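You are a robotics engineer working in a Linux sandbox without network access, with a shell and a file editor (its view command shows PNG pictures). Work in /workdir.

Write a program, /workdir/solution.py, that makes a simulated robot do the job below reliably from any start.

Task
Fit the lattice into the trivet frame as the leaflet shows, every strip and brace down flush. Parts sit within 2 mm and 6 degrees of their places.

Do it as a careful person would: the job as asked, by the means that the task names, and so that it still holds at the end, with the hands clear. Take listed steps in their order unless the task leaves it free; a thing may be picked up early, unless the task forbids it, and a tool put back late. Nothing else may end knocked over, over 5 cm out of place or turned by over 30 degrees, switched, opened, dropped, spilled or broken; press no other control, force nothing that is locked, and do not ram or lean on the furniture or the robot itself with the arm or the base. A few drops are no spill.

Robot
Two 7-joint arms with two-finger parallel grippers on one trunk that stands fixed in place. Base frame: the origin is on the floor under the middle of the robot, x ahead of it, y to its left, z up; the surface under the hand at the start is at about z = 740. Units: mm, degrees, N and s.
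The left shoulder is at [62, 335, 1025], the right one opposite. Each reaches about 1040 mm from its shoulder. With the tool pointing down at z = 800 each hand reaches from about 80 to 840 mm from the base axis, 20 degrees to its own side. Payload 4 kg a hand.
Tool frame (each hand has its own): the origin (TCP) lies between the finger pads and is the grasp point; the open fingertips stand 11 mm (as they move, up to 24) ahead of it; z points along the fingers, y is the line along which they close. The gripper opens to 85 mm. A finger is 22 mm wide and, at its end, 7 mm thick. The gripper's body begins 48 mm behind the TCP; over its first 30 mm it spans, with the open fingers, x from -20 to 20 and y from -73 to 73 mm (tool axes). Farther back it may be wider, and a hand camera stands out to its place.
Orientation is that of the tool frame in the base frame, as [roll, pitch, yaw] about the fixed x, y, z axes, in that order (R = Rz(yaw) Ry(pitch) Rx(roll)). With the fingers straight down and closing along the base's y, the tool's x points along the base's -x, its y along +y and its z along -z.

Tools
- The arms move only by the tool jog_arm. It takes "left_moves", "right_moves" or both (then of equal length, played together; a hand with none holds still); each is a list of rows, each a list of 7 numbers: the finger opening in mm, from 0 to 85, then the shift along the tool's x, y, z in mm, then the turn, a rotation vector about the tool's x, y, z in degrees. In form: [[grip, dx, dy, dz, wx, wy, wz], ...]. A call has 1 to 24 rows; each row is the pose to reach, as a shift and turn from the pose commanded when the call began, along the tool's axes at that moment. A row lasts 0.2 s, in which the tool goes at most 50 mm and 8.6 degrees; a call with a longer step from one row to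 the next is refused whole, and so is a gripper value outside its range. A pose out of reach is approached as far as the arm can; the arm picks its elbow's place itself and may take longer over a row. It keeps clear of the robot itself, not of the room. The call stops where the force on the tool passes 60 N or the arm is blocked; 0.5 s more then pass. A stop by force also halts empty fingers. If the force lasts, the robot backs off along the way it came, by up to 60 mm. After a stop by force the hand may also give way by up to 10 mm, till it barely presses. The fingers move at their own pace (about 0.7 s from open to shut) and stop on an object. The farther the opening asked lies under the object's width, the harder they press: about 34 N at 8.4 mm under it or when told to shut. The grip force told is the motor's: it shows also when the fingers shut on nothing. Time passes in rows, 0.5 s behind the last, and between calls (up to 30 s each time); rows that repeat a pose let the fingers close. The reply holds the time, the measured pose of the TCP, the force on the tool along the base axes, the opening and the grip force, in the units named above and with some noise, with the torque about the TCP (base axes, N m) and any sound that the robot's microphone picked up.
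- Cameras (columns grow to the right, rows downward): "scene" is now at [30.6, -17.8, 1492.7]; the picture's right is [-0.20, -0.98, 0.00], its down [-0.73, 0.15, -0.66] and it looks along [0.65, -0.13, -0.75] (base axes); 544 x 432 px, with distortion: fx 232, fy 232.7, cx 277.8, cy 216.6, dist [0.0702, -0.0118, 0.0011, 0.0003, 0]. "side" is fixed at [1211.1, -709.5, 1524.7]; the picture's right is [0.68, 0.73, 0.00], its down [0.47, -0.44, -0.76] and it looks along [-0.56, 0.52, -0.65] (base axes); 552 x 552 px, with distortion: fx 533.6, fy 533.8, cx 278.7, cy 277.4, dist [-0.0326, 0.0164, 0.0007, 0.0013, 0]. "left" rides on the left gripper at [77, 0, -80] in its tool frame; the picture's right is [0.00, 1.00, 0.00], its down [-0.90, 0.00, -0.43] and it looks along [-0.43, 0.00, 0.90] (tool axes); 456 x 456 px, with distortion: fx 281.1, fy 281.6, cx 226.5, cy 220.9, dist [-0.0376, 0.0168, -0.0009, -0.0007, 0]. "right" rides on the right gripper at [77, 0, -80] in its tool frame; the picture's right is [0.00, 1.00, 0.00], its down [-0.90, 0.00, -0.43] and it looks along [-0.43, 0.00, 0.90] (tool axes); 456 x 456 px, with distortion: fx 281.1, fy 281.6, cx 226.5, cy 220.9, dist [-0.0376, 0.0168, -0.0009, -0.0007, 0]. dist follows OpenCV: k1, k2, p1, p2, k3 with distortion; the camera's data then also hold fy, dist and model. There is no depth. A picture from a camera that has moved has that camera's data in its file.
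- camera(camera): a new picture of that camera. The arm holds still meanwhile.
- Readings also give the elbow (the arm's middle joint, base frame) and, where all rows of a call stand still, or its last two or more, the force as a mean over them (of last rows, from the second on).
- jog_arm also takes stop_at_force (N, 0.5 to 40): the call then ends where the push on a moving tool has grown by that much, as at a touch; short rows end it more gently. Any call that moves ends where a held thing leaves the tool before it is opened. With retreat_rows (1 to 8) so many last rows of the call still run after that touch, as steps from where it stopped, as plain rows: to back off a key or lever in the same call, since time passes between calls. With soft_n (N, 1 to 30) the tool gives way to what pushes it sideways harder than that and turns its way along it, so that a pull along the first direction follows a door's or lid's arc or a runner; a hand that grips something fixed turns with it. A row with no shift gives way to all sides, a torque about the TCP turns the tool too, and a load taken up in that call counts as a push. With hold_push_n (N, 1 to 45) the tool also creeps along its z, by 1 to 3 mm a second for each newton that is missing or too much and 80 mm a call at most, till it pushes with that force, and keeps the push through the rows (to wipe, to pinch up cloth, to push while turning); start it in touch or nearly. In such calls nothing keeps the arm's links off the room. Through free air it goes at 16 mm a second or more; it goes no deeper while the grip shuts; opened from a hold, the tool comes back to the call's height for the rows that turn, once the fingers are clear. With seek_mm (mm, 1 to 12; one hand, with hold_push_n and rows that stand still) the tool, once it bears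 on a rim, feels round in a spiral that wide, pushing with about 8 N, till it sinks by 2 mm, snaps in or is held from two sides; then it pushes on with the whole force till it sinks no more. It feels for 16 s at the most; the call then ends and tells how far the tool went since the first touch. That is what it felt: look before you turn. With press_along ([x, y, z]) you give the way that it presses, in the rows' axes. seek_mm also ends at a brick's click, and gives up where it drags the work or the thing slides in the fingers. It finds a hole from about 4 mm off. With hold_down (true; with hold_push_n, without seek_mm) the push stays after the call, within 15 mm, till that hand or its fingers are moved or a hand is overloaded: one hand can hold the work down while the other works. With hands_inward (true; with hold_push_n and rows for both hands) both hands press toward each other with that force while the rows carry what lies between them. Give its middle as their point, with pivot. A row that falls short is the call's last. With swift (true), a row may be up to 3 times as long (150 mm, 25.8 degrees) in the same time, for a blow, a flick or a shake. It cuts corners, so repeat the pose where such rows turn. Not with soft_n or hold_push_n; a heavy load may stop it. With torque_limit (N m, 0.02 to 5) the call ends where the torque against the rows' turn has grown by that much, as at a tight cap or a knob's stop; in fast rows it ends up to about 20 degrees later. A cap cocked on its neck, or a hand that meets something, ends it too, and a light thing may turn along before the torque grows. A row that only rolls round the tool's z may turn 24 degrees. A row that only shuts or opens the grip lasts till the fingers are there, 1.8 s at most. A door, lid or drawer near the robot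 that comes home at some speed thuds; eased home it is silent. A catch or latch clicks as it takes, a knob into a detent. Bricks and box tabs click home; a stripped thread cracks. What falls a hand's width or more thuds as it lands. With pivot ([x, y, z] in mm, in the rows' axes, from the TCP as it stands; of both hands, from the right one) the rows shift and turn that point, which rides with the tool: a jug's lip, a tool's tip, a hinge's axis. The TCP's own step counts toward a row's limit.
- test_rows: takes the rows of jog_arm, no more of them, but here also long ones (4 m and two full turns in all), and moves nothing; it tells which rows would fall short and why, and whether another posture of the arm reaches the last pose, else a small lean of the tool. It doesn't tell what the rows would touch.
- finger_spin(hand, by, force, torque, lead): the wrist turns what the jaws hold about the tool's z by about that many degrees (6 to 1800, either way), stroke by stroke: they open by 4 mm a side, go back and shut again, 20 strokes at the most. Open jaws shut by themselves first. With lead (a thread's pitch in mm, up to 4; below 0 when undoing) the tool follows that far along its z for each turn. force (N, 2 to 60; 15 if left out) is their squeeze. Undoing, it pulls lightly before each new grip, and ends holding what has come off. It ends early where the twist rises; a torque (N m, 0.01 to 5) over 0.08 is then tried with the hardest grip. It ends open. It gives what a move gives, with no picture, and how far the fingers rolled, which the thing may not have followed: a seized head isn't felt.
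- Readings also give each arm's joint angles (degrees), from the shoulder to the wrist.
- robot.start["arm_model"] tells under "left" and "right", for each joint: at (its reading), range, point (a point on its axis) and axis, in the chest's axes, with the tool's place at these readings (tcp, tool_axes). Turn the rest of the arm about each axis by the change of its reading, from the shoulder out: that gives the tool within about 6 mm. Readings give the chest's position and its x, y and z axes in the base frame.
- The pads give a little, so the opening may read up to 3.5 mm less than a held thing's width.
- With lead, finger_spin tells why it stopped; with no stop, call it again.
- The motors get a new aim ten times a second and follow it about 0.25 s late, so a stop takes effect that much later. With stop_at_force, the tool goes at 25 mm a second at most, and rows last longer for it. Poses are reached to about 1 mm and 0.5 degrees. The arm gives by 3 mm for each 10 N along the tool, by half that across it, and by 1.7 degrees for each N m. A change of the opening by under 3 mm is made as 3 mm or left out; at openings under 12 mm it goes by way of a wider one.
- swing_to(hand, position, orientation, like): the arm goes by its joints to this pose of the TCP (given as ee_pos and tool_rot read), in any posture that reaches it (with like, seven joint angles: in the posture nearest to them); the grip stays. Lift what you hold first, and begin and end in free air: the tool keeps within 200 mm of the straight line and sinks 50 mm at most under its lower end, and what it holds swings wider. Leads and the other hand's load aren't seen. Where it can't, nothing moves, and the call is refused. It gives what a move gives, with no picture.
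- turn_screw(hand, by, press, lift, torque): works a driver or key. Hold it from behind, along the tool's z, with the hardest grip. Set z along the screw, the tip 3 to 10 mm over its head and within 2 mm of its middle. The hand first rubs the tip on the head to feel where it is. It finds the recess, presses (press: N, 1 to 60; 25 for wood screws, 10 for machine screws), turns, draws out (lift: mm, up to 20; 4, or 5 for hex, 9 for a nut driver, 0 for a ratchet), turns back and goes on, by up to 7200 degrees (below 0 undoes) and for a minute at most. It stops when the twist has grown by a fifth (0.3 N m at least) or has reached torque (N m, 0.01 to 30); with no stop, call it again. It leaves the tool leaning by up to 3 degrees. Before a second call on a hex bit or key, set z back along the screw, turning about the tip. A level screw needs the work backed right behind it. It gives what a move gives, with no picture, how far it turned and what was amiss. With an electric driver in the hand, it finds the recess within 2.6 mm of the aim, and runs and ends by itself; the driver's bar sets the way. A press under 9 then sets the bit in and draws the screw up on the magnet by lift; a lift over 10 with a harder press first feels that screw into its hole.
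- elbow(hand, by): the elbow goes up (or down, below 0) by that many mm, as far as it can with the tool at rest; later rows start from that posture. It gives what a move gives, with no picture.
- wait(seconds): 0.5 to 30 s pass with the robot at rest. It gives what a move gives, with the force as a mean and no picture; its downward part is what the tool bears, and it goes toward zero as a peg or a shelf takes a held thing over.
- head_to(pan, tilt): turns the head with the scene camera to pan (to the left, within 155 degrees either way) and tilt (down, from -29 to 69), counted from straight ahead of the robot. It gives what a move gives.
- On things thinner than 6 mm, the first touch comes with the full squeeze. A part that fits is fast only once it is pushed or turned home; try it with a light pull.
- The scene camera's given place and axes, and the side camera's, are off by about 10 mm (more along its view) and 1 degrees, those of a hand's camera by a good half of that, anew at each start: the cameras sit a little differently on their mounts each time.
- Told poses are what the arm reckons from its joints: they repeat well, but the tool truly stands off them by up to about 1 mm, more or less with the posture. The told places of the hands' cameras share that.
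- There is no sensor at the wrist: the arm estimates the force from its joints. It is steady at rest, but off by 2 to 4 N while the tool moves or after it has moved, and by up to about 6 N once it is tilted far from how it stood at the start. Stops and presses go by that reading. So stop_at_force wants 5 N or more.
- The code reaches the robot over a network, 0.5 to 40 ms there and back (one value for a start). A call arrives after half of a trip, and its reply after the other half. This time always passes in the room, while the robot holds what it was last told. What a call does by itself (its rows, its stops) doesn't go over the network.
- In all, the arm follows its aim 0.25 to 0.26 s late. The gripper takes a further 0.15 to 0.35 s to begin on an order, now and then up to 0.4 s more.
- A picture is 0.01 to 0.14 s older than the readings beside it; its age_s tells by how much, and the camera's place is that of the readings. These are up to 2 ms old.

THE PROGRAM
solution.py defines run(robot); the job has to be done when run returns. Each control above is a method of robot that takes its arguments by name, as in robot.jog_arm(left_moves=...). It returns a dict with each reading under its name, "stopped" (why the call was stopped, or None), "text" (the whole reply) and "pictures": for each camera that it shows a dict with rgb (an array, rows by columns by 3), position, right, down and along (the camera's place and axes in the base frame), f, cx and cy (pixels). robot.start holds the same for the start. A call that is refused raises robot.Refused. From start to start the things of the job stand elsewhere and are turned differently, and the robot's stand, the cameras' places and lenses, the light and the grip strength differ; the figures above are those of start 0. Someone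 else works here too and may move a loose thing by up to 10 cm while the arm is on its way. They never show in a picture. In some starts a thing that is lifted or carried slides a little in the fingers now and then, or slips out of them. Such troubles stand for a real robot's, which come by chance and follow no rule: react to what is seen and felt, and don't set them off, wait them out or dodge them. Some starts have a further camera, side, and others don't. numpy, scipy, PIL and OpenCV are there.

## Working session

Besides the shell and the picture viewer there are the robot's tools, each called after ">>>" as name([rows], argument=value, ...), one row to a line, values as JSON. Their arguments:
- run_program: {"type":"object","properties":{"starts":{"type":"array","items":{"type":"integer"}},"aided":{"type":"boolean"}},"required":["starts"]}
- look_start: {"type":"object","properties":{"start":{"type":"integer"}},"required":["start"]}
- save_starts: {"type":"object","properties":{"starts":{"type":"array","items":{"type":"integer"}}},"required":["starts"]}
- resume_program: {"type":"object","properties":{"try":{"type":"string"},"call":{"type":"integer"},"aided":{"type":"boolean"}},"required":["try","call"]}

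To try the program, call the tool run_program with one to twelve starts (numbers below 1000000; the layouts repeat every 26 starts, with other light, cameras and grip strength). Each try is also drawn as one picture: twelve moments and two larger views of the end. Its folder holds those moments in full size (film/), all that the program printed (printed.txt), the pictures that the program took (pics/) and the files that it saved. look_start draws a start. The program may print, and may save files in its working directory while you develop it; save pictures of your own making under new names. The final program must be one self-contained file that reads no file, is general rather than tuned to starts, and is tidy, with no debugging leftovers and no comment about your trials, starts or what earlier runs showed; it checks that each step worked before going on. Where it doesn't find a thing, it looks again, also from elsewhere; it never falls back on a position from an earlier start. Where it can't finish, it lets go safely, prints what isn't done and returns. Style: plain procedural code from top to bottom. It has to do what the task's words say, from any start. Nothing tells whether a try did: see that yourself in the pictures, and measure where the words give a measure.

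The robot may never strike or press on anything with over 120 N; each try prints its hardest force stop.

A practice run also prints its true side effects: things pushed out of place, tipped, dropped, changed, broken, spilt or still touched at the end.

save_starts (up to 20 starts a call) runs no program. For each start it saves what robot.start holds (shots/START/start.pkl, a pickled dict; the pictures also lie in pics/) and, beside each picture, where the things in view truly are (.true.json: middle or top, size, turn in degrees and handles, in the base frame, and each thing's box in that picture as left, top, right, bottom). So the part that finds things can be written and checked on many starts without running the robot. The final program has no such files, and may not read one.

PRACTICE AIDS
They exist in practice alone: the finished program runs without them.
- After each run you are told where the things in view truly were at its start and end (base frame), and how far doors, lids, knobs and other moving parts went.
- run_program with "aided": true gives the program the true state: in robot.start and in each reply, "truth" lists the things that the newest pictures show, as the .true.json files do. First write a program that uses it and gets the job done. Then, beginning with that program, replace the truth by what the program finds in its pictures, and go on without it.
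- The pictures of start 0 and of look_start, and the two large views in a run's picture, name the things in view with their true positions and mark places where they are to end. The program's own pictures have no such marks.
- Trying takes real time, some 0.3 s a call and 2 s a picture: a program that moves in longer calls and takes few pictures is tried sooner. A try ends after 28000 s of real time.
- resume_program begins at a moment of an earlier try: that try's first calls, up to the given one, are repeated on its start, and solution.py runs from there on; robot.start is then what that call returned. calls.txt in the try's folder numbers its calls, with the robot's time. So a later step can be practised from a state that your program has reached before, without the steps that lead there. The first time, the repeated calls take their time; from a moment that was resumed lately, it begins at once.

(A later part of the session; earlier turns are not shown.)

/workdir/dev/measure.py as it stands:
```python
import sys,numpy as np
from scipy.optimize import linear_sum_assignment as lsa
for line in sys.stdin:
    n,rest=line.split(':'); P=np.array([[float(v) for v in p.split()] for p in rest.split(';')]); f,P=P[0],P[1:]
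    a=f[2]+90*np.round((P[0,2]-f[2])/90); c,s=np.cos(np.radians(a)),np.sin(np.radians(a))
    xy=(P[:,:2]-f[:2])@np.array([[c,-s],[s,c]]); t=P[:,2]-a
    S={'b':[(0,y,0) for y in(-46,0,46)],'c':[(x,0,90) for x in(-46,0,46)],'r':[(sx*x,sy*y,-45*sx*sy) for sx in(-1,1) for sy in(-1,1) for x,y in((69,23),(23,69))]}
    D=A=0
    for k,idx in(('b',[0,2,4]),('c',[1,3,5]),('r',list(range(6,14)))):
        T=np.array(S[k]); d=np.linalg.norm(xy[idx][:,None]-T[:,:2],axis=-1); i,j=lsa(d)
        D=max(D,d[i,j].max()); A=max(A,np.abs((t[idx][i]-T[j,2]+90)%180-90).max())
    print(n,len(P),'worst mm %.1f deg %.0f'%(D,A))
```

View /workdir/v.png

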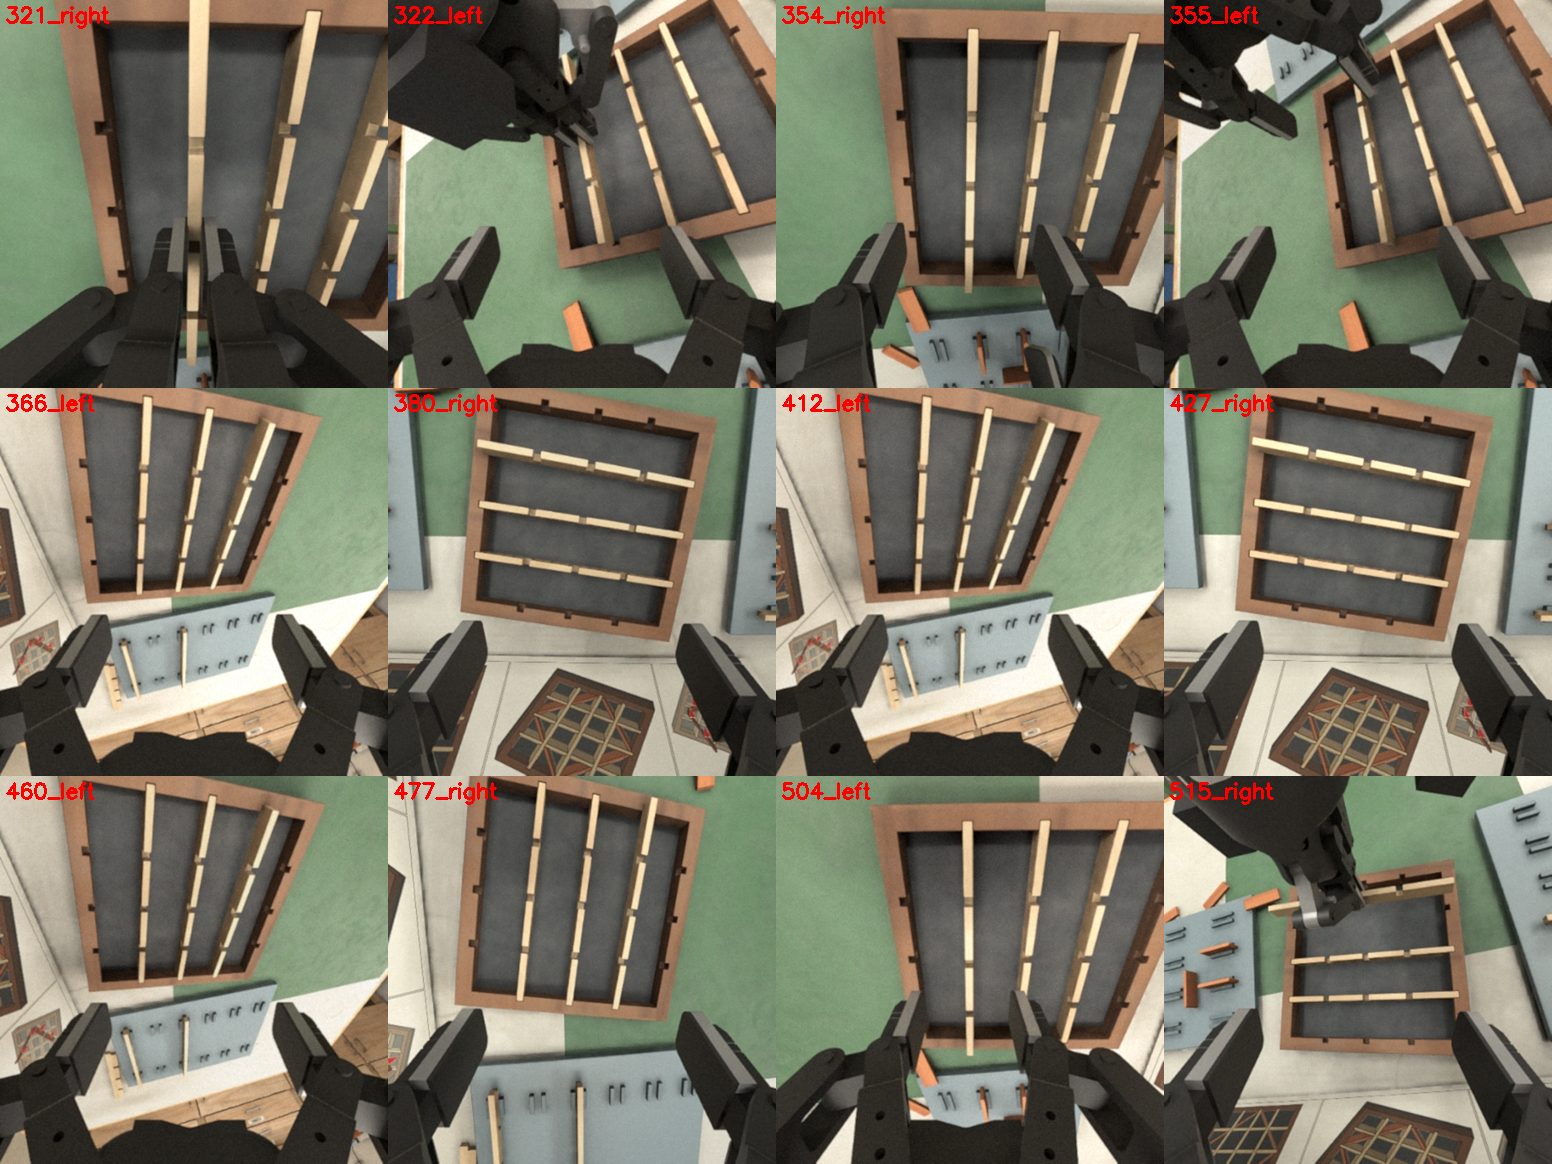

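>>> run_program(starts=[2646,2647,2648,2649,2650,2651,2652,2653,2654,2655,2656,2657])

```text
start 2646: the program ran to its end; ended at 1209 s after 887 calls; force stops 0; side effects: none; picture: runs/044_start2646/film.png
truly, at the start (base frame, mm): trivet frame middle [797.0, -33.0, 754.0], turned -78.0 degrees; bearer strip middle [755.0, -295.0, 760.0], turned 90.0 degrees; cross strip middle [605.0, -264.0, 757.0], turned -82.0 degrees; bearer strip middle [711.0, -295.0, 760.0], turned 90.0 degrees; cross strip middle [579.0, -295.0, 760.0], turned 90.0 degrees; bearer strip middle [667.0, -295.0, 760.0], turned 90.0 degrees; cross strip middle [535.0, -295.0, 760.0], turned 90.0 degrees; cherry brace middle [610.0, 248.0, 760.0], turned 89.0 degrees; cherry brace middle [685.0, 188.0, 760.0], turned 90.0 degrees; cherry brace middle [668.0, 295.0, 760.0], turned 58.0 degrees; cherry brace middle [650.0, 130.0, 749.0], turned -1.0 degrees; cherry brace middle [727.0, 322.0, 760.0], turned 180.0 degrees; cherry brace middle [764.0, 266.0, 760.0], turned 108.0 degrees; cherry brace middle [636.0, 284.0, 760.0], turned 90.0 degrees; cherry brace middle [746.0, 164.0, 760.0], turned 14.0 degrees; trivet leaflet middle [392.0, -123.0, 873.0], turned 92.0 degrees
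truly, at the end (base frame, mm): trivet frame middle [790.0, -30.0, 754.0], turned -78.0 degrees; bearer strip middle [745.0, -40.0, 759.0], turned 102.0 degrees; cross strip middle [780.0, 15.0, 759.0], turned 12.0 degrees; bearer strip middle [835.0, -21.0, 759.0], turned 102.0 degrees; cross strip middle [800.0, -75.0, 759.0], turned -168.0 degrees; bearer strip middle [790.0, -30.0, 759.0], turned 102.0 degrees; cross strip middle [790.0, -30.0, 759.0], turned -168.0 degrees; cherry brace middle [782.0, -103.0, 759.0], turned 147.0 degrees; cherry brace middle [728.0, -67.0, 759.0], turned 148.0 degrees; cherry brace middle [798.0, 42.0, 759.0], turned 147.0 degrees; cherry brace middle [827.0, -93.0, 759.0], turned -122.0 degrees; cherry brace middle [753.0, 32.0, 759.0], turned -123.0 degrees; cherry brace middle [853.0, 6.0, 759.0], turned 147.0 degrees; cherry brace middle [718.0, -23.0, 759.0], turned 57.0 degrees; cherry brace middle [862.0, -38.0, 759.0], turned 57.0 degrees; blue cloth middle [377.0, 408.0, 759.0], its own corners [[423.0, 361.0, 741.0], [466.0, 432.0, 759.0], [284.0, 451.0, 741.0], [287.0, 307.0, 741.0]], 27% lying open
Done: all strips and braces sit flush in the frame.

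start 2647: the program ran to its end; ended at 1408 s after 985 calls; force stops 0; side effects: none; picture: runs/044_start2647/film.png
truly, at the start (base frame, mm): trivet frame middle [659.0, -64.0, 754.0], turned 76.0 degrees; bearer strip middle [755.0, -345.0, 760.0], turned 90.0 degrees; cross strip middle [623.0, -345.0, 760.0], turned 90.0 degrees; bearer strip middle [711.0, -345.0, 760.0], turned 90.0 degrees; cross strip middle [579.0, -345.0, 760.0], turned 90.0 degrees; bearer strip middle [667.0, -345.0, 760.0], turned 90.0 degrees; cross strip middle [535.0, -345.0, 760.0], turned 90.0 degrees; cherry brace middle [708.0, 275.0, 760.0], turned 77.0 degrees; cherry brace middle [738.0, 188.0, 760.0], turned -24.0 degrees; cherry brace middle [655.0, 221.0, 760.0], turned -90.0 degrees; cherry brace middle [528.0, 267.0, 742.0], turned 108.0 degrees; cherry brace middle [764.0, 259.0, 760.0], turned 162.0 degrees; cherry brace middle [638.0, 289.0, 749.0], turned -15.0 degrees; cherry brace middle [606.0, 182.0, 760.0], turned 55.0 degrees; cherry brace middle [542.0, 136.0, 742.0], turned -76.0 degrees; brace board middle [661.0, 178.0, 748.0], turned 91.0 degrees
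truly, at the end (base frame, mm): trivet frame middle [659.0, -64.0, 754.0], turned 76.0 degrees; bearer strip middle [704.0, -75.0, 759.0], turned 76.0 degrees; cross strip middle [670.0, -19.0, 759.0], turned 166.0 degrees; bearer strip middle [614.0, -53.0, 759.0], turned -104.0 degrees; cross strip middle [648.0, -108.0, 759.0], turned 166.0 degrees; bearer strip middle [659.0, -64.0, 759.0], turned -104.0 degrees; cross strip middle [659.0, -64.0, 759.0], turned 166.0 degrees; cherry brace middle [698.0, -3.0, 759.0], turned 121.0 degrees; cherry brace middle [654.0, 9.0, 759.0], turned -149.0 degrees; cherry brace middle [720.0, -103.0, 759.0], turned -150.0 degrees; cherry brace middle [597.0, -25.0, 759.0], turned -150.0 degrees; cherry brace middle [620.0, -125.0, 759.0], turned 121.0 degrees; cherry brace middle [664.0, -136.0, 759.0], turned -149.0 degrees; cherry brace middle [586.0, -69.0, 759.0], turned 121.0 degrees; cherry brace middle [731.0, -59.0, 759.0], turned 120.0 degrees; blue cloth middle [377.0, 358.0, 759.0], its own corners [[423.0, 311.0, 741.0], [466.0, 382.0, 759.0], [284.0, 401.0, 741.0], [287.0, 257.0, 741.0]], 27% lying open
Trouble: a part slipped out of the left hand.
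Done: all strips and braces sit flush in the frame.

start 2648: the program ran to its end; ended at 1365 s after 1011 calls; force stops 0; side effects: none; picture: runs/044_start2648/film.png
truly, at the start (base frame, mm): trivet frame middle [730.0, -111.0, 754.0], turned -86.0 degrees; bearer strip middle [755.0, -395.0, 760.0], turned 90.0 degrees; cross strip middle [623.0, -395.0, 760.0], turned 90.0 degrees; bearer strip middle [711.0, -395.0, 760.0], turned 90.0 degrees; cross strip middle [661.0, -272.0, 749.0], turned 178.0 degrees; bearer strip middle [667.0, -395.0, 760.0], turned 90.0 degrees; cross strip middle [497.0, -456.0, 758.0], turned -41.0 degrees; cherry brace middle [753.0, 91.0, 760.0], turned -92.0 degrees; cherry brace middle [688.0, 217.0, 760.0], turned -161.0 degrees; cherry brace middle [666.0, 134.0, 760.0], turned 4.0 degrees; cherry brace middle [588.0, 65.0, 760.0], turned 37.0 degrees; cherry brace middle [600.0, 136.0, 760.0], turned -85.0 degrees; cherry brace middle [720.0, 249.0, 749.0], turned 178.0 degrees; cherry brace middle [635.0, 188.0, 760.0], turned 90.0 degrees; cherry brace middle [556.0, 177.0, 760.0], turned 130.0 degrees; trivet leaflet middle [390.0, -41.0, 873.0], turned 89.0 degrees
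truly, at the end (base frame, mm): trivet frame middle [774.0, -77.0, 754.0], turned -83.0 degrees; bearer strip middle [729.0, -82.0, 759.0], turned 97.0 degrees; cross strip middle [774.0, -77.0, 759.0], turned -173.0 degrees; bearer strip middle [774.0, -77.0, 759.0], turned 97.0 degrees; cross strip middle [769.0, -31.0, 759.0], turned -173.0 degrees; bearer strip middle [820.0, -72.0, 759.0], turned 97.0 degrees; cross strip middle [779.0, -123.0, 759.0], turned 7.0 degrees; cherry brace middle [744.0, -11.0, 759.0], turned -128.0 degrees; cherry brace middle [789.0, -6.0, 759.0], turned 141.0 degrees; cherry brace middle [840.0, -46.0, 759.0], turned 141.0 degrees; cherry brace middle [805.0, -143.0, 759.0], turned 51.0 degrees; cherry brace middle [708.0, -108.0, 759.0], turned -38.0 degrees; cherry brace middle [703.0, -62.0, 759.0], turned -129.0 degrees; cherry brace middle [759.0, -148.0, 759.0], turned 141.0 degrees; cherry brace middle [845.0, -92.0, 759.0], turned -129.0 degrees; strip board middle [645.0, -395.0, 748.0], turned 90.0 degrees
Trouble: the frame is no longer where it was.
Trouble: a part slipped out of the right hand.
Trouble: a part slipped out of the right hand.
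Trouble: a part slipped out of the left hand.
Done: all strips and braces sit flush in the frame.

start 2649: the program ran to its end; ended at 1509 s after 1087 calls; force stops 0; side effects: none; picture: runs/044_start2649/film.png
truly, at the start (base frame, mm): trivet frame middle [765.0, 39.0, 754.0], turned 166.0 degrees; bearer strip middle [755.0, -245.0, 760.0], turned 90.0 degrees; cross strip middle [623.0, -245.0, 760.0], turned 90.0 degrees; bearer strip middle [711.0, -245.0, 760.0], turned 90.0 degrees; cross strip middle [579.0, -245.0, 760.0], turned 90.0 degrees; bearer strip middle [667.0, -245.0, 760.0], turned 90.0 degrees; cross strip middle [552.0, -328.0, 760.0], turned -95.0 degrees; cherry brace middle [757.0, 321.0, 760.0], turned 48.0 degrees; cherry brace middle [694.0, 300.0, 760.0], turned 179.0 degrees; cherry brace middle [596.0, 320.0, 760.0], turned 155.0 degrees; cherry brace middle [581.0, 229.0, 760.0], turned -16.0 degrees; cherry brace middle [727.0, 380.0, 760.0], turned -35.0 degrees; cherry brace middle [684.0, 347.0, 760.0], turned 86.0 degrees; cherry brace middle [776.0, 400.0, 749.0], turned 99.0 degrees; cherry brace middle [704.0, 185.0, 742.0], turned -4.0 degrees; trivet leaflet middle [396.0, 49.0, 873.0], turned 89.0 degrees
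truly, at the end (base frame, mm): trivet frame middle [760.0, 39.0, 754.0], turned 167.0 degrees; bearer strip middle [750.0, -6.0, 759.0], turned -13.0 degrees; cross strip middle [715.0, 49.0, 759.0], turned -103.0 degrees; bearer strip middle [760.0, 39.0, 759.0], turned -13.0 degrees; cross strip middle [805.0, 28.0, 759.0], turned 77.0 degrees; bearer strip middle [771.0, 83.0, 759.0], turned -13.0 degrees; cross strip middle [760.0, 39.0, 759.0], turned 77.0 degrees; cherry brace middle [722.0, -24.0, 759.0], turned 122.0 degrees; cherry brace middle [822.0, 1.0, 759.0], turned 32.0 degrees; cherry brace middle [688.0, 32.0, 759.0], turned 122.0 degrees; cherry brace middle [753.0, 111.0, 759.0], turned -148.0 degrees; cherry brace middle [698.0, 77.0, 759.0], turned -148.0 degrees; cherry brace middle [767.0, -34.0, 759.0], turned 32.0 degrees; cherry brace middle [833.0, 46.0, 759.0], turned 122.0 degrees; cherry brace middle [798.0, 101.0, 759.0], turned 122.0 degrees; blue cloth middle [377.0, 458.0, 759.0], its own corners [[423.0, 411.0, 741.0], [466.0, 482.0, 759.0], [284.0, 501.0, 741.0], [287.0, 357.0, 741.0]], 27% lying open
Trouble: a part slipped out of the right hand.
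Trouble: a part slipped out of the left hand.
Trouble: the brace has slid too far in the fingers.
Done: all strips and braces sit flush in the frame.

start 2650: the program ran to its end; ended at 1399 s after 1028 calls; force stops 0; side effects: none; picture: runs/044_start2650/film.png
truly, at the start (base frame, mm): trivet frame middle [720.0, -19.0, 754.0], turned -74.0 degrees; bearer strip middle [755.0, -295.0, 760.0], turned 90.0 degrees; cross strip middle [623.0, -295.0, 760.0], turned 90.0 degrees; bearer strip middle [711.0, -295.0, 760.0], turned 90.0 degrees; cross strip middle [579.0, -295.0, 760.0], turned 90.0 degrees; bearer strip middle [660.0, -271.0, 760.0], turned -74.0 degrees; cross strip middle [535.0, -295.0, 760.0], turned 90.0 degrees; cherry brace middle [735.0, 192.0, 760.0], turned 90.0 degrees; cherry brace middle [780.0, 186.0, 742.0], turned 80.0 degrees; cherry brace middle [663.0, 308.0, 760.0], turned 88.0 degrees; cherry brace middle [691.0, 161.0, 760.0], turned 12.0 degrees; cherry brace middle [612.0, 361.0, 748.0], turned 130.0 degrees; cherry brace middle [707.0, 333.0, 760.0], turned -76.0 degrees; cherry brace middle [617.0, 247.0, 760.0], turned -100.0 degrees; cherry brace middle [556.0, 235.0, 760.0], turned 50.0 degrees; trivet leaflet middle [392.0, -6.0, 873.0], turned 89.0 degrees
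truly, at the end (base frame, mm): trivet frame middle [717.0, -16.0, 754.0], turned -74.0 degrees; bearer strip middle [717.0, -16.0, 759.0], turned 106.0 degrees; cross strip middle [717.0, -16.0, 759.0], turned -164.0 degrees; bearer strip middle [761.0, -3.0, 759.0], turned 106.0 degrees; cross strip middle [704.0, 28.0, 759.0], turned -164.0 degrees; bearer strip middle [673.0, -29.0, 759.0], turned -74.0 degrees; cross strip middle [730.0, -60.0, 759.0], turned -164.0 degrees; cherry brace middle [719.0, 56.0, 759.0], turned 152.0 degrees; cherry brace middle [776.0, 26.0, 759.0], turned 151.0 degrees; cherry brace middle [714.0, -89.0, 759.0], turned 151.0 degrees; cherry brace middle [657.0, -57.0, 759.0], turned -28.0 degrees; cherry brace middle [644.0, -14.0, 759.0], turned -119.0 degrees; cherry brace middle [675.0, 43.0, 759.0], turned 61.0 degrees; cherry brace middle [789.0, -19.0, 759.0], turned -119.0 degrees; cherry brace middle [758.0, -76.0, 759.0], turned 61.0 degrees; blue cloth middle [377.0, 408.0, 759.0], its own corners [[423.0, 361.0, 741.0], [466.0, 432.0, 759.0], [284.0, 451.0, 741.0], [287.0, 307.0, 741.0]], 27% lying open
Trouble: a part slipped out of the right hand.
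Trouble: a part slipped out of the left hand.
Trouble: the fingers missed a brace.
Done: all strips and braces sit flush in the frame.

start 2651: the program ran to its end; ended at 1238 s after 888 calls; force stops 0; side effects: none; picture: runs/044_start2651/film.png
truly, at the start (base frame, mm): trivet frame middle [709.0, -91.0, 754.0], turned 96.0 degrees; bearer strip middle [805.0, -345.0, 760.0], turned 90.0 degrees; cross strip middle [673.0, -345.0, 760.0], turned 90.0 degrees; bearer strip middle [761.0, -345.0, 760.0], turned 90.0 degrees; cross strip middle [629.0, -345.0, 760.0], turned 90.0 degrees; bearer strip middle [717.0, -345.0, 760.0], turned 90.0 degrees; cross strip middle [546.0, -399.0, 758.0], turned -128.0 degrees; cherry brace middle [785.0, 142.0, 760.0], turned 90.0 degrees; cherry brace middle [828.0, 150.0, 749.0], turned 86.0 degrees; cherry brace middle [761.0, 233.0, 760.0], turned -104.0 degrees; cherry brace middle [590.0, 211.0, 742.0], turned -101.0 degrees; cherry brace middle [741.0, 176.0, 760.0], turned 173.0 degrees; cherry brace middle [741.0, 318.0, 749.0], turned 132.0 degrees; cherry brace middle [809.0, 255.0, 760.0], turned 98.0 degrees; cherry brace middle [711.0, 69.0, 742.0], turned -160.0 degrees; trivet leaflet middle [444.0, -66.0, 873.0], turned 91.0 degrees
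truly, at the end (base frame, mm): trivet frame middle [704.0, -87.0, 754.0], turned 95.0 degrees; bearer strip middle [749.0, -82.0, 759.0], turned 95.0 degrees; cross strip middle [708.0, -133.0, 759.0], turned -175.0 degrees; bearer strip middle [658.0, -91.0, 759.0], turned 95.0 degrees; cross strip middle [704.0, -87.0, 759.0], turned -175.0 degrees; bearer strip middle [704.0, -87.0, 759.0], turned 95.0 degrees; cross strip middle [699.0, -41.0, 759.0], turned -175.0 degrees; cherry brace middle [775.0, -103.0, 759.0], turned 50.0 degrees; cherry brace middle [675.0, -20.0, 759.0], turned -130.0 degrees; cherry brace middle [733.0, -153.0, 759.0], turned 50.0 degrees; cherry brace middle [770.0, -58.0, 759.0], turned 141.0 degrees; cherry brace middle [688.0, -158.0, 759.0], turned 140.0 degrees; cherry brace middle [637.0, -116.0, 759.0], turned 141.0 degrees; cherry brace middle [720.0, -16.0, 759.0], turned 140.0 degrees; cherry brace middle [633.0, -71.0, 759.0], turned -129.0 degrees; blue cloth middle [427.0, 358.0, 759.0], its own corners [[473.0, 311.0, 741.0], [516.0, 382.0, 759.0], [334.0, 401.0, 741.0], [337.0, 257.0, 741.0]], 27% lying open
Done: all strips and braces sit flush in the frame.

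start 2652: the program ran to its end; ended at 1373 s after 988 calls; force stops 0; side effects: none; picture: runs/044_start2652/film.png
truly, at the start (base frame, mm): trivet frame middle [755.0, -129.0, 754.0], turned 167.0 degrees; bearer strip middle [755.0, -395.0, 760.0], turned 90.0 degrees; cross strip middle [494.0, -472.0, 743.0], turned -86.0 degrees; bearer strip middle [711.0, -395.0, 760.0], turned 90.0 degrees; cross strip middle [579.0, -395.0, 760.0], turned 90.0 degrees; bearer strip middle [667.0, -395.0, 760.0], turned 90.0 degrees; cross strip middle [535.0, -395.0, 760.0], turned 90.0 degrees; cherry brace middle [711.0, 94.0, 760.0], turned 75.0 degrees; cherry brace middle [791.0, 203.0, 742.0], turned 137.0 degrees; cherry brace middle [635.0, 92.0, 760.0], turned 90.0 degrees; cherry brace middle [574.0, 133.0, 760.0], turned -163.0 degrees; cherry brace middle [754.0, 149.0, 760.0], turned -8.0 degrees; cherry brace middle [647.0, 157.0, 760.0], turned -167.0 degrees; cherry brace middle [682.0, 258.0, 742.0], turned -158.0 degrees; cherry brace middle [585.0, 237.0, 760.0], turned -173.0 degrees; strip board middle [645.0, -395.0, 748.0], turned 90.0 degrees
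truly, at the end (base frame, mm): trivet frame middle [750.0, -123.0, 754.0], turned 168.0 degrees; bearer strip middle [741.0, -167.0, 759.0], turned -12.0 degrees; cross strip middle [795.0, -132.0, 759.0], turned 78.0 degrees; bearer strip middle [759.0, -77.0, 759.0], turned -11.0 degrees; cross strip middle [705.0, -113.0, 759.0], turned -101.0 degrees; bearer strip middle [750.0, -122.0, 759.0], turned 168.0 degrees; cross strip middle [750.0, -122.0, 759.0], turned 78.0 degrees; cherry brace middle [741.0, -50.0, 759.0], turned 34.0 degrees; cherry brace middle [759.0, -194.0, 759.0], turned 34.0 degrees; cherry brace middle [678.0, -131.0, 759.0], turned 123.0 degrees; cherry brace middle [714.0, -185.0, 759.0], turned 123.0 degrees; cherry brace middle [822.0, -114.0, 759.0], turned -56.0 degrees; cherry brace middle [687.0, -86.0, 759.0], turned -147.0 degrees; cherry brace middle [813.0, -158.0, 759.0], turned -147.0 degrees; cherry brace middle [787.0, -59.0, 759.0], turned 123.0 degrees; strip board middle [645.0, -395.0, 748.0], turned 90.0 degrees
Trouble: a part slipped out of the right hand.
Trouble: the fingers missed a cross.
Done: all strips and braces sit flush in the frame.

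start 2653: the program ran to its end; ended at 1522 s after 1087 calls; force stops 0; side effects: none; picture: runs/044_start2653/film.png
truly, at the start (base frame, mm): trivet frame middle [780.0, 19.0, 754.0], turned 7.0 degrees; bearer strip middle [755.0, -245.0, 760.0], turned 90.0 degrees; cross strip middle [623.0, -245.0, 760.0], turned 90.0 degrees; bearer strip middle [711.0, -245.0, 760.0], turned 90.0 degrees; cross strip middle [579.0, -245.0, 760.0], turned 90.0 degrees; bearer strip middle [667.0, -245.0, 760.0], turned 90.0 degrees; cross strip middle [493.0, -320.0, 752.0], turned -51.0 degrees; cherry brace middle [756.0, 266.0, 760.0], turned -42.0 degrees; cherry brace middle [693.0, 369.0, 760.0], turned -75.0 degrees; cherry brace middle [635.0, 242.0, 760.0], turned 90.0 degrees; cherry brace middle [585.0, 201.0, 760.0], turned 23.0 degrees; cherry brace middle [687.0, 308.0, 760.0], turned 152.0 degrees; cherry brace middle [776.0, 336.0, 742.0], turned -91.0 degrees; cherry brace middle [634.0, 374.0, 760.0], turned -26.0 degrees; cherry brace middle [542.0, 296.0, 749.0], turned -92.0 degrees; trivet leaflet middle [384.0, 28.0, 873.0], turned 91.0 degrees
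truly, at the end (base frame, mm): trivet frame middle [773.0, 17.0, 754.0], turned 7.0 degrees; bearer strip middle [768.0, 63.0, 759.0], turned -173.0 degrees; cross strip middle [773.0, 17.0, 759.0], turned 97.0 degrees; bearer strip middle [773.0, 17.0, 759.0], turned -173.0 degrees; cross strip middle [727.0, 12.0, 759.0], turned 97.0 degrees; bearer strip middle [778.0, -29.0, 759.0], turned -173.0 degrees; cross strip middle [819.0, 22.0, 759.0], turned -83.0 degrees; cherry brace middle [702.0, 31.0, 759.0], turned -129.0 degrees; cherry brace middle [804.0, -49.0, 759.0], turned -129.0 degrees; cherry brace middle [707.0, -14.0, 759.0], turned 142.0 degrees; cherry brace middle [758.0, -54.0, 759.0], turned 142.0 degrees; cherry brace middle [839.0, 48.0, 759.0], turned 141.0 degrees; cherry brace middle [845.0, 2.0, 759.0], turned -129.0 degrees; cherry brace middle [742.0, 83.0, 759.0], turned -129.0 degrees; cherry brace middle [787.0, 88.0, 759.0], turned -38.0 degrees; blue cloth middle [377.0, 458.0, 759.0], its own corners [[423.0, 411.0, 741.0], [466.0, 482.0, 759.0], [284.0, 501.0, 741.0], [287.0, 357.0, 741.0]], 27% lying open
Done: all strips and braces sit flush in the frame.

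start 2654: the program ran to its end; ended at 1213 s after 913 calls; force stops 0; side effects: none; picture: runs/044_start2654/film.png
truly, at the start (base frame, mm): trivet frame middle [722.0, -92.0, 754.0], turned 98.0 degrees; bearer strip middle [755.0, -345.0, 760.0], turned 90.0 degrees; cross strip middle [623.0, -345.0, 760.0], turned 90.0 degrees; bearer strip middle [711.0, -345.0, 760.0], turned 90.0 degrees; cross strip middle [579.0, -345.0, 760.0], turned 90.0 degrees; bearer strip middle [667.0, -345.0, 760.0], turned 90.0 degrees; cross strip middle [540.0, -364.0, 761.0], turned -95.0 degrees; cherry brace middle [639.0, 304.0, 749.0], turned 3.0 degrees; cherry brace middle [754.0, 284.0, 760.0], turned 2.0 degrees; cherry brace middle [655.0, 189.0, 760.0], turned -117.0 degrees; cherry brace middle [675.0, 80.0, 749.0], turned -4.0 degrees; cherry brace middle [783.0, 166.0, 742.0], turned 112.0 degrees; cherry brace middle [695.0, 264.0, 760.0], turned -57.0 degrees; cherry brace middle [616.0, 260.0, 760.0], turned 93.0 degrees; cherry brace middle [592.0, 172.0, 760.0], turned 139.0 degrees; trivet leaflet middle [393.0, -104.0, 873.0], turned 89.0 degrees
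truly, at the end (base frame, mm): trivet frame middle [716.0, -87.0, 754.0], turned 98.0 degrees; bearer strip middle [716.0, -87.0, 759.0], turned 98.0 degrees; cross strip middle [722.0, -133.0, 759.0], turned -172.0 degrees; bearer strip middle [670.0, -93.0, 759.0], turned 98.0 degrees; cross strip middle [716.0, -87.0, 759.0], turned -172.0 degrees; bearer strip middle [761.0, -81.0, 759.0], turned 98.0 degrees; cross strip middle [710.0, -41.0, 759.0], turned 8.0 degrees; cherry brace middle [645.0, -74.0, 759.0], turned 53.0 degrees; cherry brace middle [729.0, -16.0, 759.0], turned -37.0 degrees; cherry brace middle [788.0, -100.0, 759.0], turned -127.0 degrees; cherry brace middle [684.0, -22.0, 759.0], turned -128.0 degrees; cherry brace middle [781.0, -55.0, 759.0], turned 143.0 degrees; cherry brace middle [650.0, -119.0, 759.0], turned -37.0 degrees; cherry brace middle [702.0, -159.0, 759.0], turned 143.0 degrees; cherry brace middle [748.0, -152.0, 759.0], turned -127.0 degrees; blue cloth middle [377.0, 358.0, 759.0], its own corners [[423.0, 311.0, 741.0], [466.0, 382.0, 759.0], [284.0, 401.0, 741.0], [287.0, 257.0, 741.0]], 27% lying open
Done: all strips and braces sit flush in the frame.

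start 2655: the program ran to its end; ended at 1211 s after 883 calls; force stops 0; side effects: none; picture: runs/044_start2655/film.png
truly, at the start (base frame, mm): trivet frame middle [710.0, -118.0, 754.0], turned -103.0 degrees; bearer strip middle [755.0, -395.0, 760.0], turned 90.0 degrees; cross strip middle [623.0, -395.0, 760.0], turned 90.0 degrees; bearer strip middle [711.0, -395.0, 760.0], turned 90.0 degrees; cross strip middle [536.0, -420.0, 760.0], turned 47.0 degrees; bearer strip middle [667.0, -395.0, 760.0], turned 90.0 degrees; cross strip middle [685.0, -284.0, 760.0], turned -180.0 degrees; cherry brace middle [697.0, 121.0, 760.0], turned -48.0 degrees; cherry brace middle [781.0, 248.0, 749.0], turned -81.0 degrees; cherry brace middle [635.0, 92.0, 760.0], turned 90.0 degrees; cherry brace middle [541.0, 230.0, 742.0], turned 101.0 degrees; cherry brace middle [783.0, 99.0, 749.0], turned 156.0 degrees; cherry brace middle [700.0, 275.0, 742.0], turned -33.0 degrees; cherry brace middle [596.0, 255.0, 756.0], turned -77.0 degrees; cherry brace middle [544.0, 65.0, 749.0], turned 89.0 degrees; strip board middle [645.0, -395.0, 748.0], turned 90.0 degrees
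truly, at the end (base frame, mm): trivet frame middle [705.0, -116.0, 754.0], turned -104.0 degrees; bearer strip middle [705.0, -116.0, 759.0], turned -104.0 degrees; cross strip middle [694.0, -161.0, 759.0], turned 166.0 degrees; bearer strip middle [660.0, -105.0, 759.0], turned -104.0 degrees; cross strip middle [705.0, -116.0, 759.0], turned 166.0 degrees; bearer strip middle [749.0, -127.0, 759.0], turned 76.0 degrees; cross strip middle [715.0, -71.0, 759.0], turned -14.0 degrees; cherry brace middle [666.0, -178.0, 759.0], turned -59.0 degrees; cherry brace middle [766.0, -155.0, 759.0], turned -149.0 degrees; cherry brace middle [632.0, -122.0, 759.0], turned 121.0 degrees; cherry brace middle [643.0, -78.0, 759.0], turned 31.0 degrees; cherry brace middle [777.0, -110.0, 759.0], turned 122.0 degrees; cherry brace middle [743.0, -55.0, 759.0], turned -58.0 degrees; cherry brace middle [699.0, -44.0, 759.0], turned -148.0 degrees; cherry brace middle [711.0, -188.0, 759.0], turned 31.0 degrees; strip board middle [645.0, -395.0, 748.0], turned 90.0 degrees
Done: all strips and braces sit flush in the frame.

start 2656: the program ran to its end; ended at 1275 s after 971 calls; force stops 0; side effects: none; picture: runs/044_start2656/film.png
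truly, at the start (base frame, mm): trivet frame middle [746.0, -3.0, 754.0], turned 163.0 degrees; bearer strip middle [755.0, -295.0, 760.0], turned 90.0 degrees; cross strip middle [623.0, -295.0, 760.0], turned 90.0 degrees; bearer strip middle [711.0, -295.0, 760.0], turned 90.0 degrees; cross strip middle [599.0, -360.0, 760.0], turned -93.0 degrees; bearer strip middle [667.0, -295.0, 760.0], turned 90.0 degrees; cross strip middle [535.0, -295.0, 760.0], turned 90.0 degrees; cherry brace middle [735.0, 192.0, 760.0], turned 90.0 degrees; cherry brace middle [682.0, 238.0, 760.0], turned 101.0 degrees; cherry brace middle [778.0, 234.0, 742.0], turned -90.0 degrees; cherry brace middle [552.0, 131.0, 749.0], turned 102.0 degrees; cherry brace middle [611.0, 304.0, 760.0], turned 82.0 degrees; cherry brace middle [690.0, 321.0, 760.0], turned -35.0 degrees; cherry brace middle [606.0, 208.0, 760.0], turned -65.0 degrees; cherry brace middle [699.0, 144.0, 760.0], turned -174.0 degrees; trivet leaflet middle [390.0, -15.0, 873.0], turned 89.0 degrees
truly, at the end (base frame, mm): trivet frame middle [740.0, 2.0, 754.0], turned 164.0 degrees; bearer strip middle [753.0, 46.0, 759.0], turned -16.0 degrees; cross strip middle [784.0, -11.0, 759.0], turned -106.0 degrees; bearer strip middle [727.0, -43.0, 759.0], turned -16.0 degrees; cross strip middle [696.0, 14.0, 759.0], turned 74.0 degrees; bearer strip middle [740.0, 1.0, 759.0], turned -16.0 degrees; cross strip middle [740.0, 2.0, 759.0], turned -106.0 degrees; cherry brace middle [667.0, -1.0, 759.0], turned 119.0 degrees; cherry brace middle [743.0, -72.0, 759.0], turned 29.0 degrees; cherry brace middle [812.0, 5.0, 759.0], turned -61.0 degrees; cherry brace middle [800.0, -40.0, 759.0], turned -151.0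 degrees; cherry brace middle [699.0, -58.0, 759.0], turned 119.0 degrees; cherry brace middle [680.0, 43.0, 759.0], turned -151.0 degrees; cherry brace middle [782.0, 61.0, 759.0], turned -62.0 degrees; cherry brace middle [737.0, 75.0, 759.0], turned -151.0 degrees; blue cloth middle [377.0, 408.0, 759.0], its own corners [[423.0, 361.0, 741.0], [466.0, 432.0, 759.0], [284.0, 451.0, 741.0], [287.0, 307.0, 741.0]], 27% lying open
Done: all strips and braces sit flush in the frame.

start 2657: the program ran to its end; ended at 1333 s after 988 calls; force stops 0; side effects: none; picture: runs/044_start2657/film.png
truly, at the start (base frame, mm): trivet frame middle [687.0, -30.0, 754.0], turned 76.0 degrees; bearer strip middle [755.0, -295.0, 760.0], turned 90.0 degrees; cross strip middle [623.0, -295.0, 760.0], turned 90.0 degrees; bearer strip middle [711.0, -295.0, 760.0], turned 90.0 degrees; cross strip middle [579.0, -295.0, 760.0], turned 90.0 degrees; bearer strip middle [667.0, -295.0, 760.0], turned 90.0 degrees; cross strip middle [535.0, -295.0, 760.0], turned 90.0 degrees; cherry brace middle [732.0, 345.0, 760.0], turned 97.0 degrees; cherry brace middle [676.0, 205.0, 760.0], turned 86.0 degrees; cherry brace middle [627.0, 208.0, 760.0], turned 86.0 degrees; cherry brace middle [570.0, 170.0, 760.0], turned -25.0 degrees; cherry brace middle [785.0, 305.0, 749.0], turned -129.0 degrees; cherry brace middle [678.0, 334.0, 760.0], turned 3.0 degrees; cherry brace middle [662.0, 278.0, 760.0], turned 73.0 degrees; cherry brace middle [545.0, 354.0, 742.0], turned 74.0 degrees; trivet leaflet middle [399.0, 65.0, 873.0], turned 94.0 degrees
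truly, at the end (base frame, mm): trivet frame middle [766.0, -45.0, 754.0], turned 74.0 degrees; bearer strip middle [722.0, -32.0, 759.0], turned -106.0 degrees; cross strip middle [766.0, -45.0, 759.0], turned 164.0 degrees; bearer strip middle [766.0, -45.0, 759.0], turned -106.0 degrees; cross strip middle [779.0, 0.0, 759.0], turned -16.0 degrees; bearer strip middle [810.0, -57.0, 759.0], turned 74.0 degrees; cross strip middle [754.0, -89.0, 759.0], turned 164.0 degrees; cherry brace middle [808.0, 15.0, 759.0], turned 119.0 degrees; cherry brace middle [763.0, 28.0, 759.0], turned 29.0 degrees; cherry brace middle [694.0, -48.0, 759.0], turned 119.0 degrees; cherry brace middle [769.0, -117.0, 759.0], turned 29.0 degrees; cherry brace middle [706.0, -4.0, 759.0], turned -151.0 degrees; cherry brace middle [725.0, -105.0, 759.0], turned -61.0 degrees; cherry brace middle [826.0, -86.0, 759.0], turned 28.0 degrees; cherry brace middle [839.0, -42.0, 759.0], turned 119.0 degrees; blue cloth middle [377.0, 408.0, 759.0], its own corners [[423.0, 361.0, 741.0], [466.0, 432.0, 759.0], [284.0, 451.0, 741.0], [287.0, 307.0, 741.0]], 27% lying open
Trouble: the frame is no longer where it was.
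Trouble: a part slipped out of the right hand.
Done: all strips and braces sit flush in the frame.
```

>>> run_program(starts=[2658,2659])

```text
start 2658: the program ran to its end; ended at 1365 s after 1000 calls; force stops 0; side effects: none; picture: runs/045_start2658/film.png
truly, at the start (base frame, mm): trivet frame middle [730.0, 37.0, 754.0], turned -174.0 degrees; bearer strip middle [755.0, -245.0, 760.0], turned 90.0 degrees; cross strip middle [623.0, -245.0, 760.0], turned 90.0 degrees; bearer strip middle [711.0, -245.0, 760.0], turned 90.0 degrees; cross strip middle [579.0, -245.0, 760.0], turned 90.0 degrees; bearer strip middle [667.0, -245.0, 760.0], turned 90.0 degrees; cross strip middle [535.0, -245.0, 760.0], turned 90.0 degrees; cherry brace middle [781.0, 257.0, 742.0], turned 96.0 degrees; cherry brace middle [785.0, 350.0, 749.0], turned -91.0 degrees; cherry brace middle [604.0, 288.0, 760.0], turned 174.0 degrees; cherry brace middle [557.0, 385.0, 760.0], turned 2.0 degrees; cherry brace middle [680.0, 405.0, 742.0], turned 166.0 degrees; cherry brace middle [760.0, 376.0, 760.0], turned -77.0 degrees; cherry brace middle [687.0, 308.0, 760.0], turned -16.0 degrees; cherry brace middle [538.0, 359.0, 749.0], turned -155.0 degrees; trivet leaflet middle [400.0, 30.0, 873.0], turned 90.0 degrees
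truly, at the end (base frame, mm): trivet frame middle [724.0, 34.0, 754.0], turned -176.0 degrees; bearer strip middle [723.0, 34.0, 759.0], turned -176.0 degrees; cross strip middle [769.0, 37.0, 759.0], turned 94.0 degrees; bearer strip middle [720.0, 80.0, 759.0], turned -176.0 degrees; cross strip middle [723.0, 34.0, 759.0], turned 94.0 degrees; bearer strip middle [727.0, -12.0, 759.0], turned -176.0 degrees; cross strip middle [677.0, 30.0, 759.0], turned 94.0 degrees; cherry brace middle [790.0, 62.0, 759.0], turned -41.0 degrees; cherry brace middle [752.0, -33.0, 759.0], turned -131.0 degrees; cherry brace middle [706.0, -37.0, 759.0], turned 139.0 degrees; cherry brace middle [695.0, 101.0, 759.0], turned 49.0 degrees; cherry brace middle [741.0, 105.0, 759.0], turned -40.0 degrees; cherry brace middle [653.0, 51.0, 759.0], turned -130.0 degrees; cherry brace middle [657.0, 5.0, 759.0], turned -41.0 degrees; cherry brace middle [794.0, 16.0, 759.0], turned -131.0 degrees; blue cloth middle [377.0, 458.0, 759.0], its own corners [[423.0, 411.0, 741.0], [466.0, 482.0, 759.0], [284.0, 501.0, 741.0], [287.0, 357.0, 741.0]], 27% lying open
Done: all strips and braces sit flush in the frame.

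start 2659: the program ran to its end; ended at 1512 s after 1086 calls; force stops 0; side effects: none; picture: runs/045_start2659/film.png
truly, at the start (base frame, mm): trivet frame middle [666.0, 89.0, 754.0], turned -173.0 degrees; bearer strip middle [755.0, -195.0, 760.0], turned 90.0 degrees; cross strip middle [491.0, -234.0, 743.0], turned 84.0 degrees; bearer strip middle [711.0, -195.0, 760.0], turned 90.0 degrees; cross strip middle [579.0, -195.0, 760.0], turned 90.0 degrees; bearer strip middle [634.0, -232.0, 760.0], turned -81.0 degrees; cross strip middle [535.0, -195.0, 760.0], turned 90.0 degrees; cherry brace middle [735.0, 292.0, 760.0], turned 90.0 degrees; cherry brace middle [729.0, 432.0, 760.0], turned 156.0 degrees; cherry brace middle [635.0, 292.0, 760.0], turned 90.0 degrees; cherry brace middle [585.0, 271.0, 760.0], turned 91.0 degrees; cherry brace middle [756.0, 343.0, 760.0], turned -3.0 degrees; cherry brace middle [625.0, 455.0, 749.0], turned 161.0 degrees; cherry brace middle [635.0, 388.0, 760.0], turned 90.0 degrees; cherry brace middle [533.0, 326.0, 742.0], turned -90.0 degrees; trivet leaflet middle [390.0, 84.0, 873.0], turned 92.0 degrees
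truly, at the end (base frame, mm): trivet frame middle [726.0, 41.0, 754.0], turned -174.0 degrees; bearer strip middle [722.0, 87.0, 759.0], turned -174.0 degrees; cross strip middle [772.0, 46.0, 759.0], turned 96.0 degrees; bearer strip middle [731.0, -5.0, 759.0], turned -174.0 degrees; cross strip middle [726.0, 41.0, 759.0], turned 96.0 degrees; bearer strip middle [726.0, 41.0, 759.0], turned 6.0 degrees; cross strip middle [680.0, 37.0, 759.0], turned 96.0 degrees; cherry brace middle [710.0, -30.0, 759.0], turned 140.0 degrees; cherry brace middle [756.0, -25.0, 759.0], turned 51.0 degrees; cherry brace middle [793.0, 71.0, 759.0], turned 140.0 degrees; cherry brace middle [655.0, 57.0, 759.0], turned 50.0 degrees; cherry brace middle [660.0, 11.0, 759.0], turned -39.0 degrees; cherry brace middle [742.0, 112.0, 759.0], turned 141.0 degrees; cherry brace middle [696.0, 108.0, 759.0], turned 50.0 degrees; cherry brace middle [797.0, 25.0, 759.0], turned 50.0 degrees; blue cloth middle [377.0, 508.0, 759.0], its own corners [[423.0, 461.0, 741.0], [466.0, 532.0, 759.0], [284.0, 551.0, 741.0], [287.0, 407.0, 741.0]], 27% lying open
Trouble: the frame is no longer where it was.
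Trouble: a cross went in upside down.
Trouble: a part slipped out of the left hand.
Trouble: a part slipped out of the left hand.
Trouble: the fingers missed a brace.
Trouble: the fingers missed a brace.
Done: all strips and braces sit flush in the frame.
```

```bash
cd /workdir && export OMP_NUM_THREADS=1 && md5sum solution.py runs/045_start2659/solution.py runs/043_start2634/solution.py && python3 dev/measure.py <<'E'
2646:790 -30 -78;745 -40 102;780 15 12;835 -21 102;800 -75 -168;790 -30 102;790 -30 -168;782 -103 147;728 -67 148;798 42 147;827 -93 -122;753 32 -123;853 6 147;718 -23 57;862 -38 57
2647:659 -64 76;704 -75 76;670 -19 166;614 -53 -104;648 -108 166;659 -64 -104;659 -64 166;698 -3 121;654 9 -149;720 -103 -150;597 -25 -150;620 -125 121;664 -136 -149;586 -69 121;731 -59 120
2648:774 -77 -83;729 -82 97;774 -77 -173;774 -77 97;769 -31 -173;820 -72 97;779 -123 7;744 -11 -128;789 -6 141;840 -46 141;805 -143 51;708 -108 -38;703 -62 -129;759 -148 141;845 -92 -129
2649:760 39 167;750 -6 -13;715 49 -103;760 39 -13;805 28 77;771 83 -13;760 39 77;722 -24 122;822 1 32;688 32 122;753 111 -148;698 77 -148;767 -34 32;833 46 122;798 101 122
2650:717 -16 -74;717 -16 106;717 -16 -164;761 -3 106;704 28 -164;673 -29 -74;730 -60 -164;719 56 152;776 26 151;714 -89 151;657 -57 -28;644 -14 -119;675 43 61;789 -19 -119;758 -76 61
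2651:704 -87 95;749 -82 95;708 -133 -175;658 -91 95;704 -87 -175;704 -87 95;699 -41 -175;775 -103 50;675 -20 -130;733 -153 50;770 -58 141;688 -158 140;637 -116 141;720 -16 140;633 -71 -129
2652:750 -123 168;741 -167 -12;795 -132 78;759 -77 -11;705 -113 -101;750 -122 168;750 -122 78;741 -50 34;759 -194 34;678 -131 123;714 -185 123;822 -114 -56;687 -86 -147;813 -158 -147;787 -59 123
2653:773 17 7;768 63 -173;773 17 97;773 17 -173;727 12 97;778 -29 -173;819 22 -83;702 31 -129;804 -49 -129;707 -14 142;758 -54 142;839 48 141;845 2 -129;742 83 -129;787 88 -38
2654:716 -87 98;716 -87 98;722 -133 -172;670 -93 98;716 -87 -172;761 -81 98;710 -41 8;645 -74 53;729 -16 -37;788 -100 -127;684 -22 -128;781 -55 143;650 -119 -37;702 -159 143;748 -152 -127
2655:705 -116 -104;705 -116 -104;694 -161 166;660 -105 -104;705 -116 166;749 -127 76;715 -71 -14;666 -178 -59;766 -155 -149;632 -122 121;643 -78 31;777 -110 122;743 -55 -58;699 -44 -148;711 -188 31
2656:740 2 164;753 46 -16;784 -11 -106;727 -43 -16;696 14 74;740 1 -16;740 2 -106;667 -1 119;743 -72 29;812 5 -61;800 -40 -151;699 -58 119;680 43 -151;782 61 -62;737 75 -151
2657:766 -45 74;722 -32 -106;766 -45 164;766 -45 -106;779 0 -16;810 -57 74;754 -89 164;808 15 119;763 28 29;694 -48 119;769 -117 29;706 -4 -151;725 -105 -61;826 -86 28;839 -42 119
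2658:724 34 -176;723 34 -176;769 37 94;720 80 -176;723 34 94;727 -12 -176;677 30 94;790 62 -41;752 -33 -131;706 -37 139;695 101 49;741 105 -40;653 51 -130;657 5 -41;794 16 -131
2659:726 41 -174;722 87 -174;772 46 96;731 -5 -174;726 41 96;726 41 6;680 37 96;710 -30 140;756 -25 51;793 71 140;655 57 50;660 11 -39;742 112 141;696 108 50;797 25 50
E
cat runs/04[345]_*/printed.txt | sort | uniq -c; grep -l "slipped out" runs/04[345]_*/printed.txt | wc -l
rm -f v.png; python3 - <<'E'
import glob,cv2,numpy as np,os
ims=[]
for d in sorted(glob.glob('/workdir/runs/04[45]_*')):
    f=max(glob.glob(d+'/pics/*.png'),key=lambda f:int(os.path.basename(f).split('_')[0]))
    im=cv2.resize(cv2.imread(f)[:380,38:418],(260,260),interpolation=cv2.INTER_AREA); cv2.putText(im,d[-4:],(3,16),0,.55,(0,0,255),2); ims.append(im)
ims.append(ims[0]*0)
cv2.imwrite('/workdir/v.png',np.vstack([np.hstack(ims[i:i+5]) for i in range(0,15,5)]))
E
for r in 044_start2648 044_start2657 045_start2659; do ls runs/$r/pics/*.png | xargs -n1 basename | sed 's/.png//' | sort -n | sed -n '53,62p' | tr '\n' ' '; echo; done
```

```text
c0f9814faeb9d1ebb1c68dde1c956476  solution.py
c0f9814faeb9d1ebb1c68dde1c956476  runs/045_start2659/solution.py
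c0f9814faeb9d1ebb1c68dde1c956476  runs/043_start2634/solution.py
2646 14 worst mm 1.2 deg 1
2647 14 worst mm 0.8 deg 1
2648 14 worst mm 1.3 deg 1
2649 14 worst mm 1.0 deg 0
2650 14 worst mm 1.3 deg 1
2651 14 worst mm 1.3 deg 1
2652 14 worst mm 1.9 deg 1
2653 14 worst mm 0.9 deg 1
2654 14 worst mm 1.0 deg 1
2655 14 worst mm 1.2 deg 1
2656 14 worst mm 1.3 deg 1
2657 14 worst mm 0.9 deg 1
2658 14 worst mm 1.4 deg 1
2659 14 worst mm 0.8 deg 1
     26 Done: all strips and braces sit flush in the frame.
      1 Trouble: a bearer is not down in its slot.
      1 Trouble: a cross went in upside down.
     13 Trouble: a part slipped out of the left hand.
     15 Trouble: a part slipped out of the right hand.
      1 Trouble: no clear way for the right hand.
      1 Trouble: the brace has slid too far in the fingers.
      4 Trouble: the fingers missed a brace.
      1 Trouble: the fingers missed a cross.
      3 Trouble: the frame is no longer where it was.
14
169_left 171_left 175_left 178_left 180_left 184_left 190_right 192_right 196_right 198_right 
152_left 156_left 160_left 164_left 168_left 178_left 182_right 185_right 189_right 191_right 
145_left 148_left 151_left 155_left 164_left 169_left 174_left 177_left 180_left 183_left 
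```

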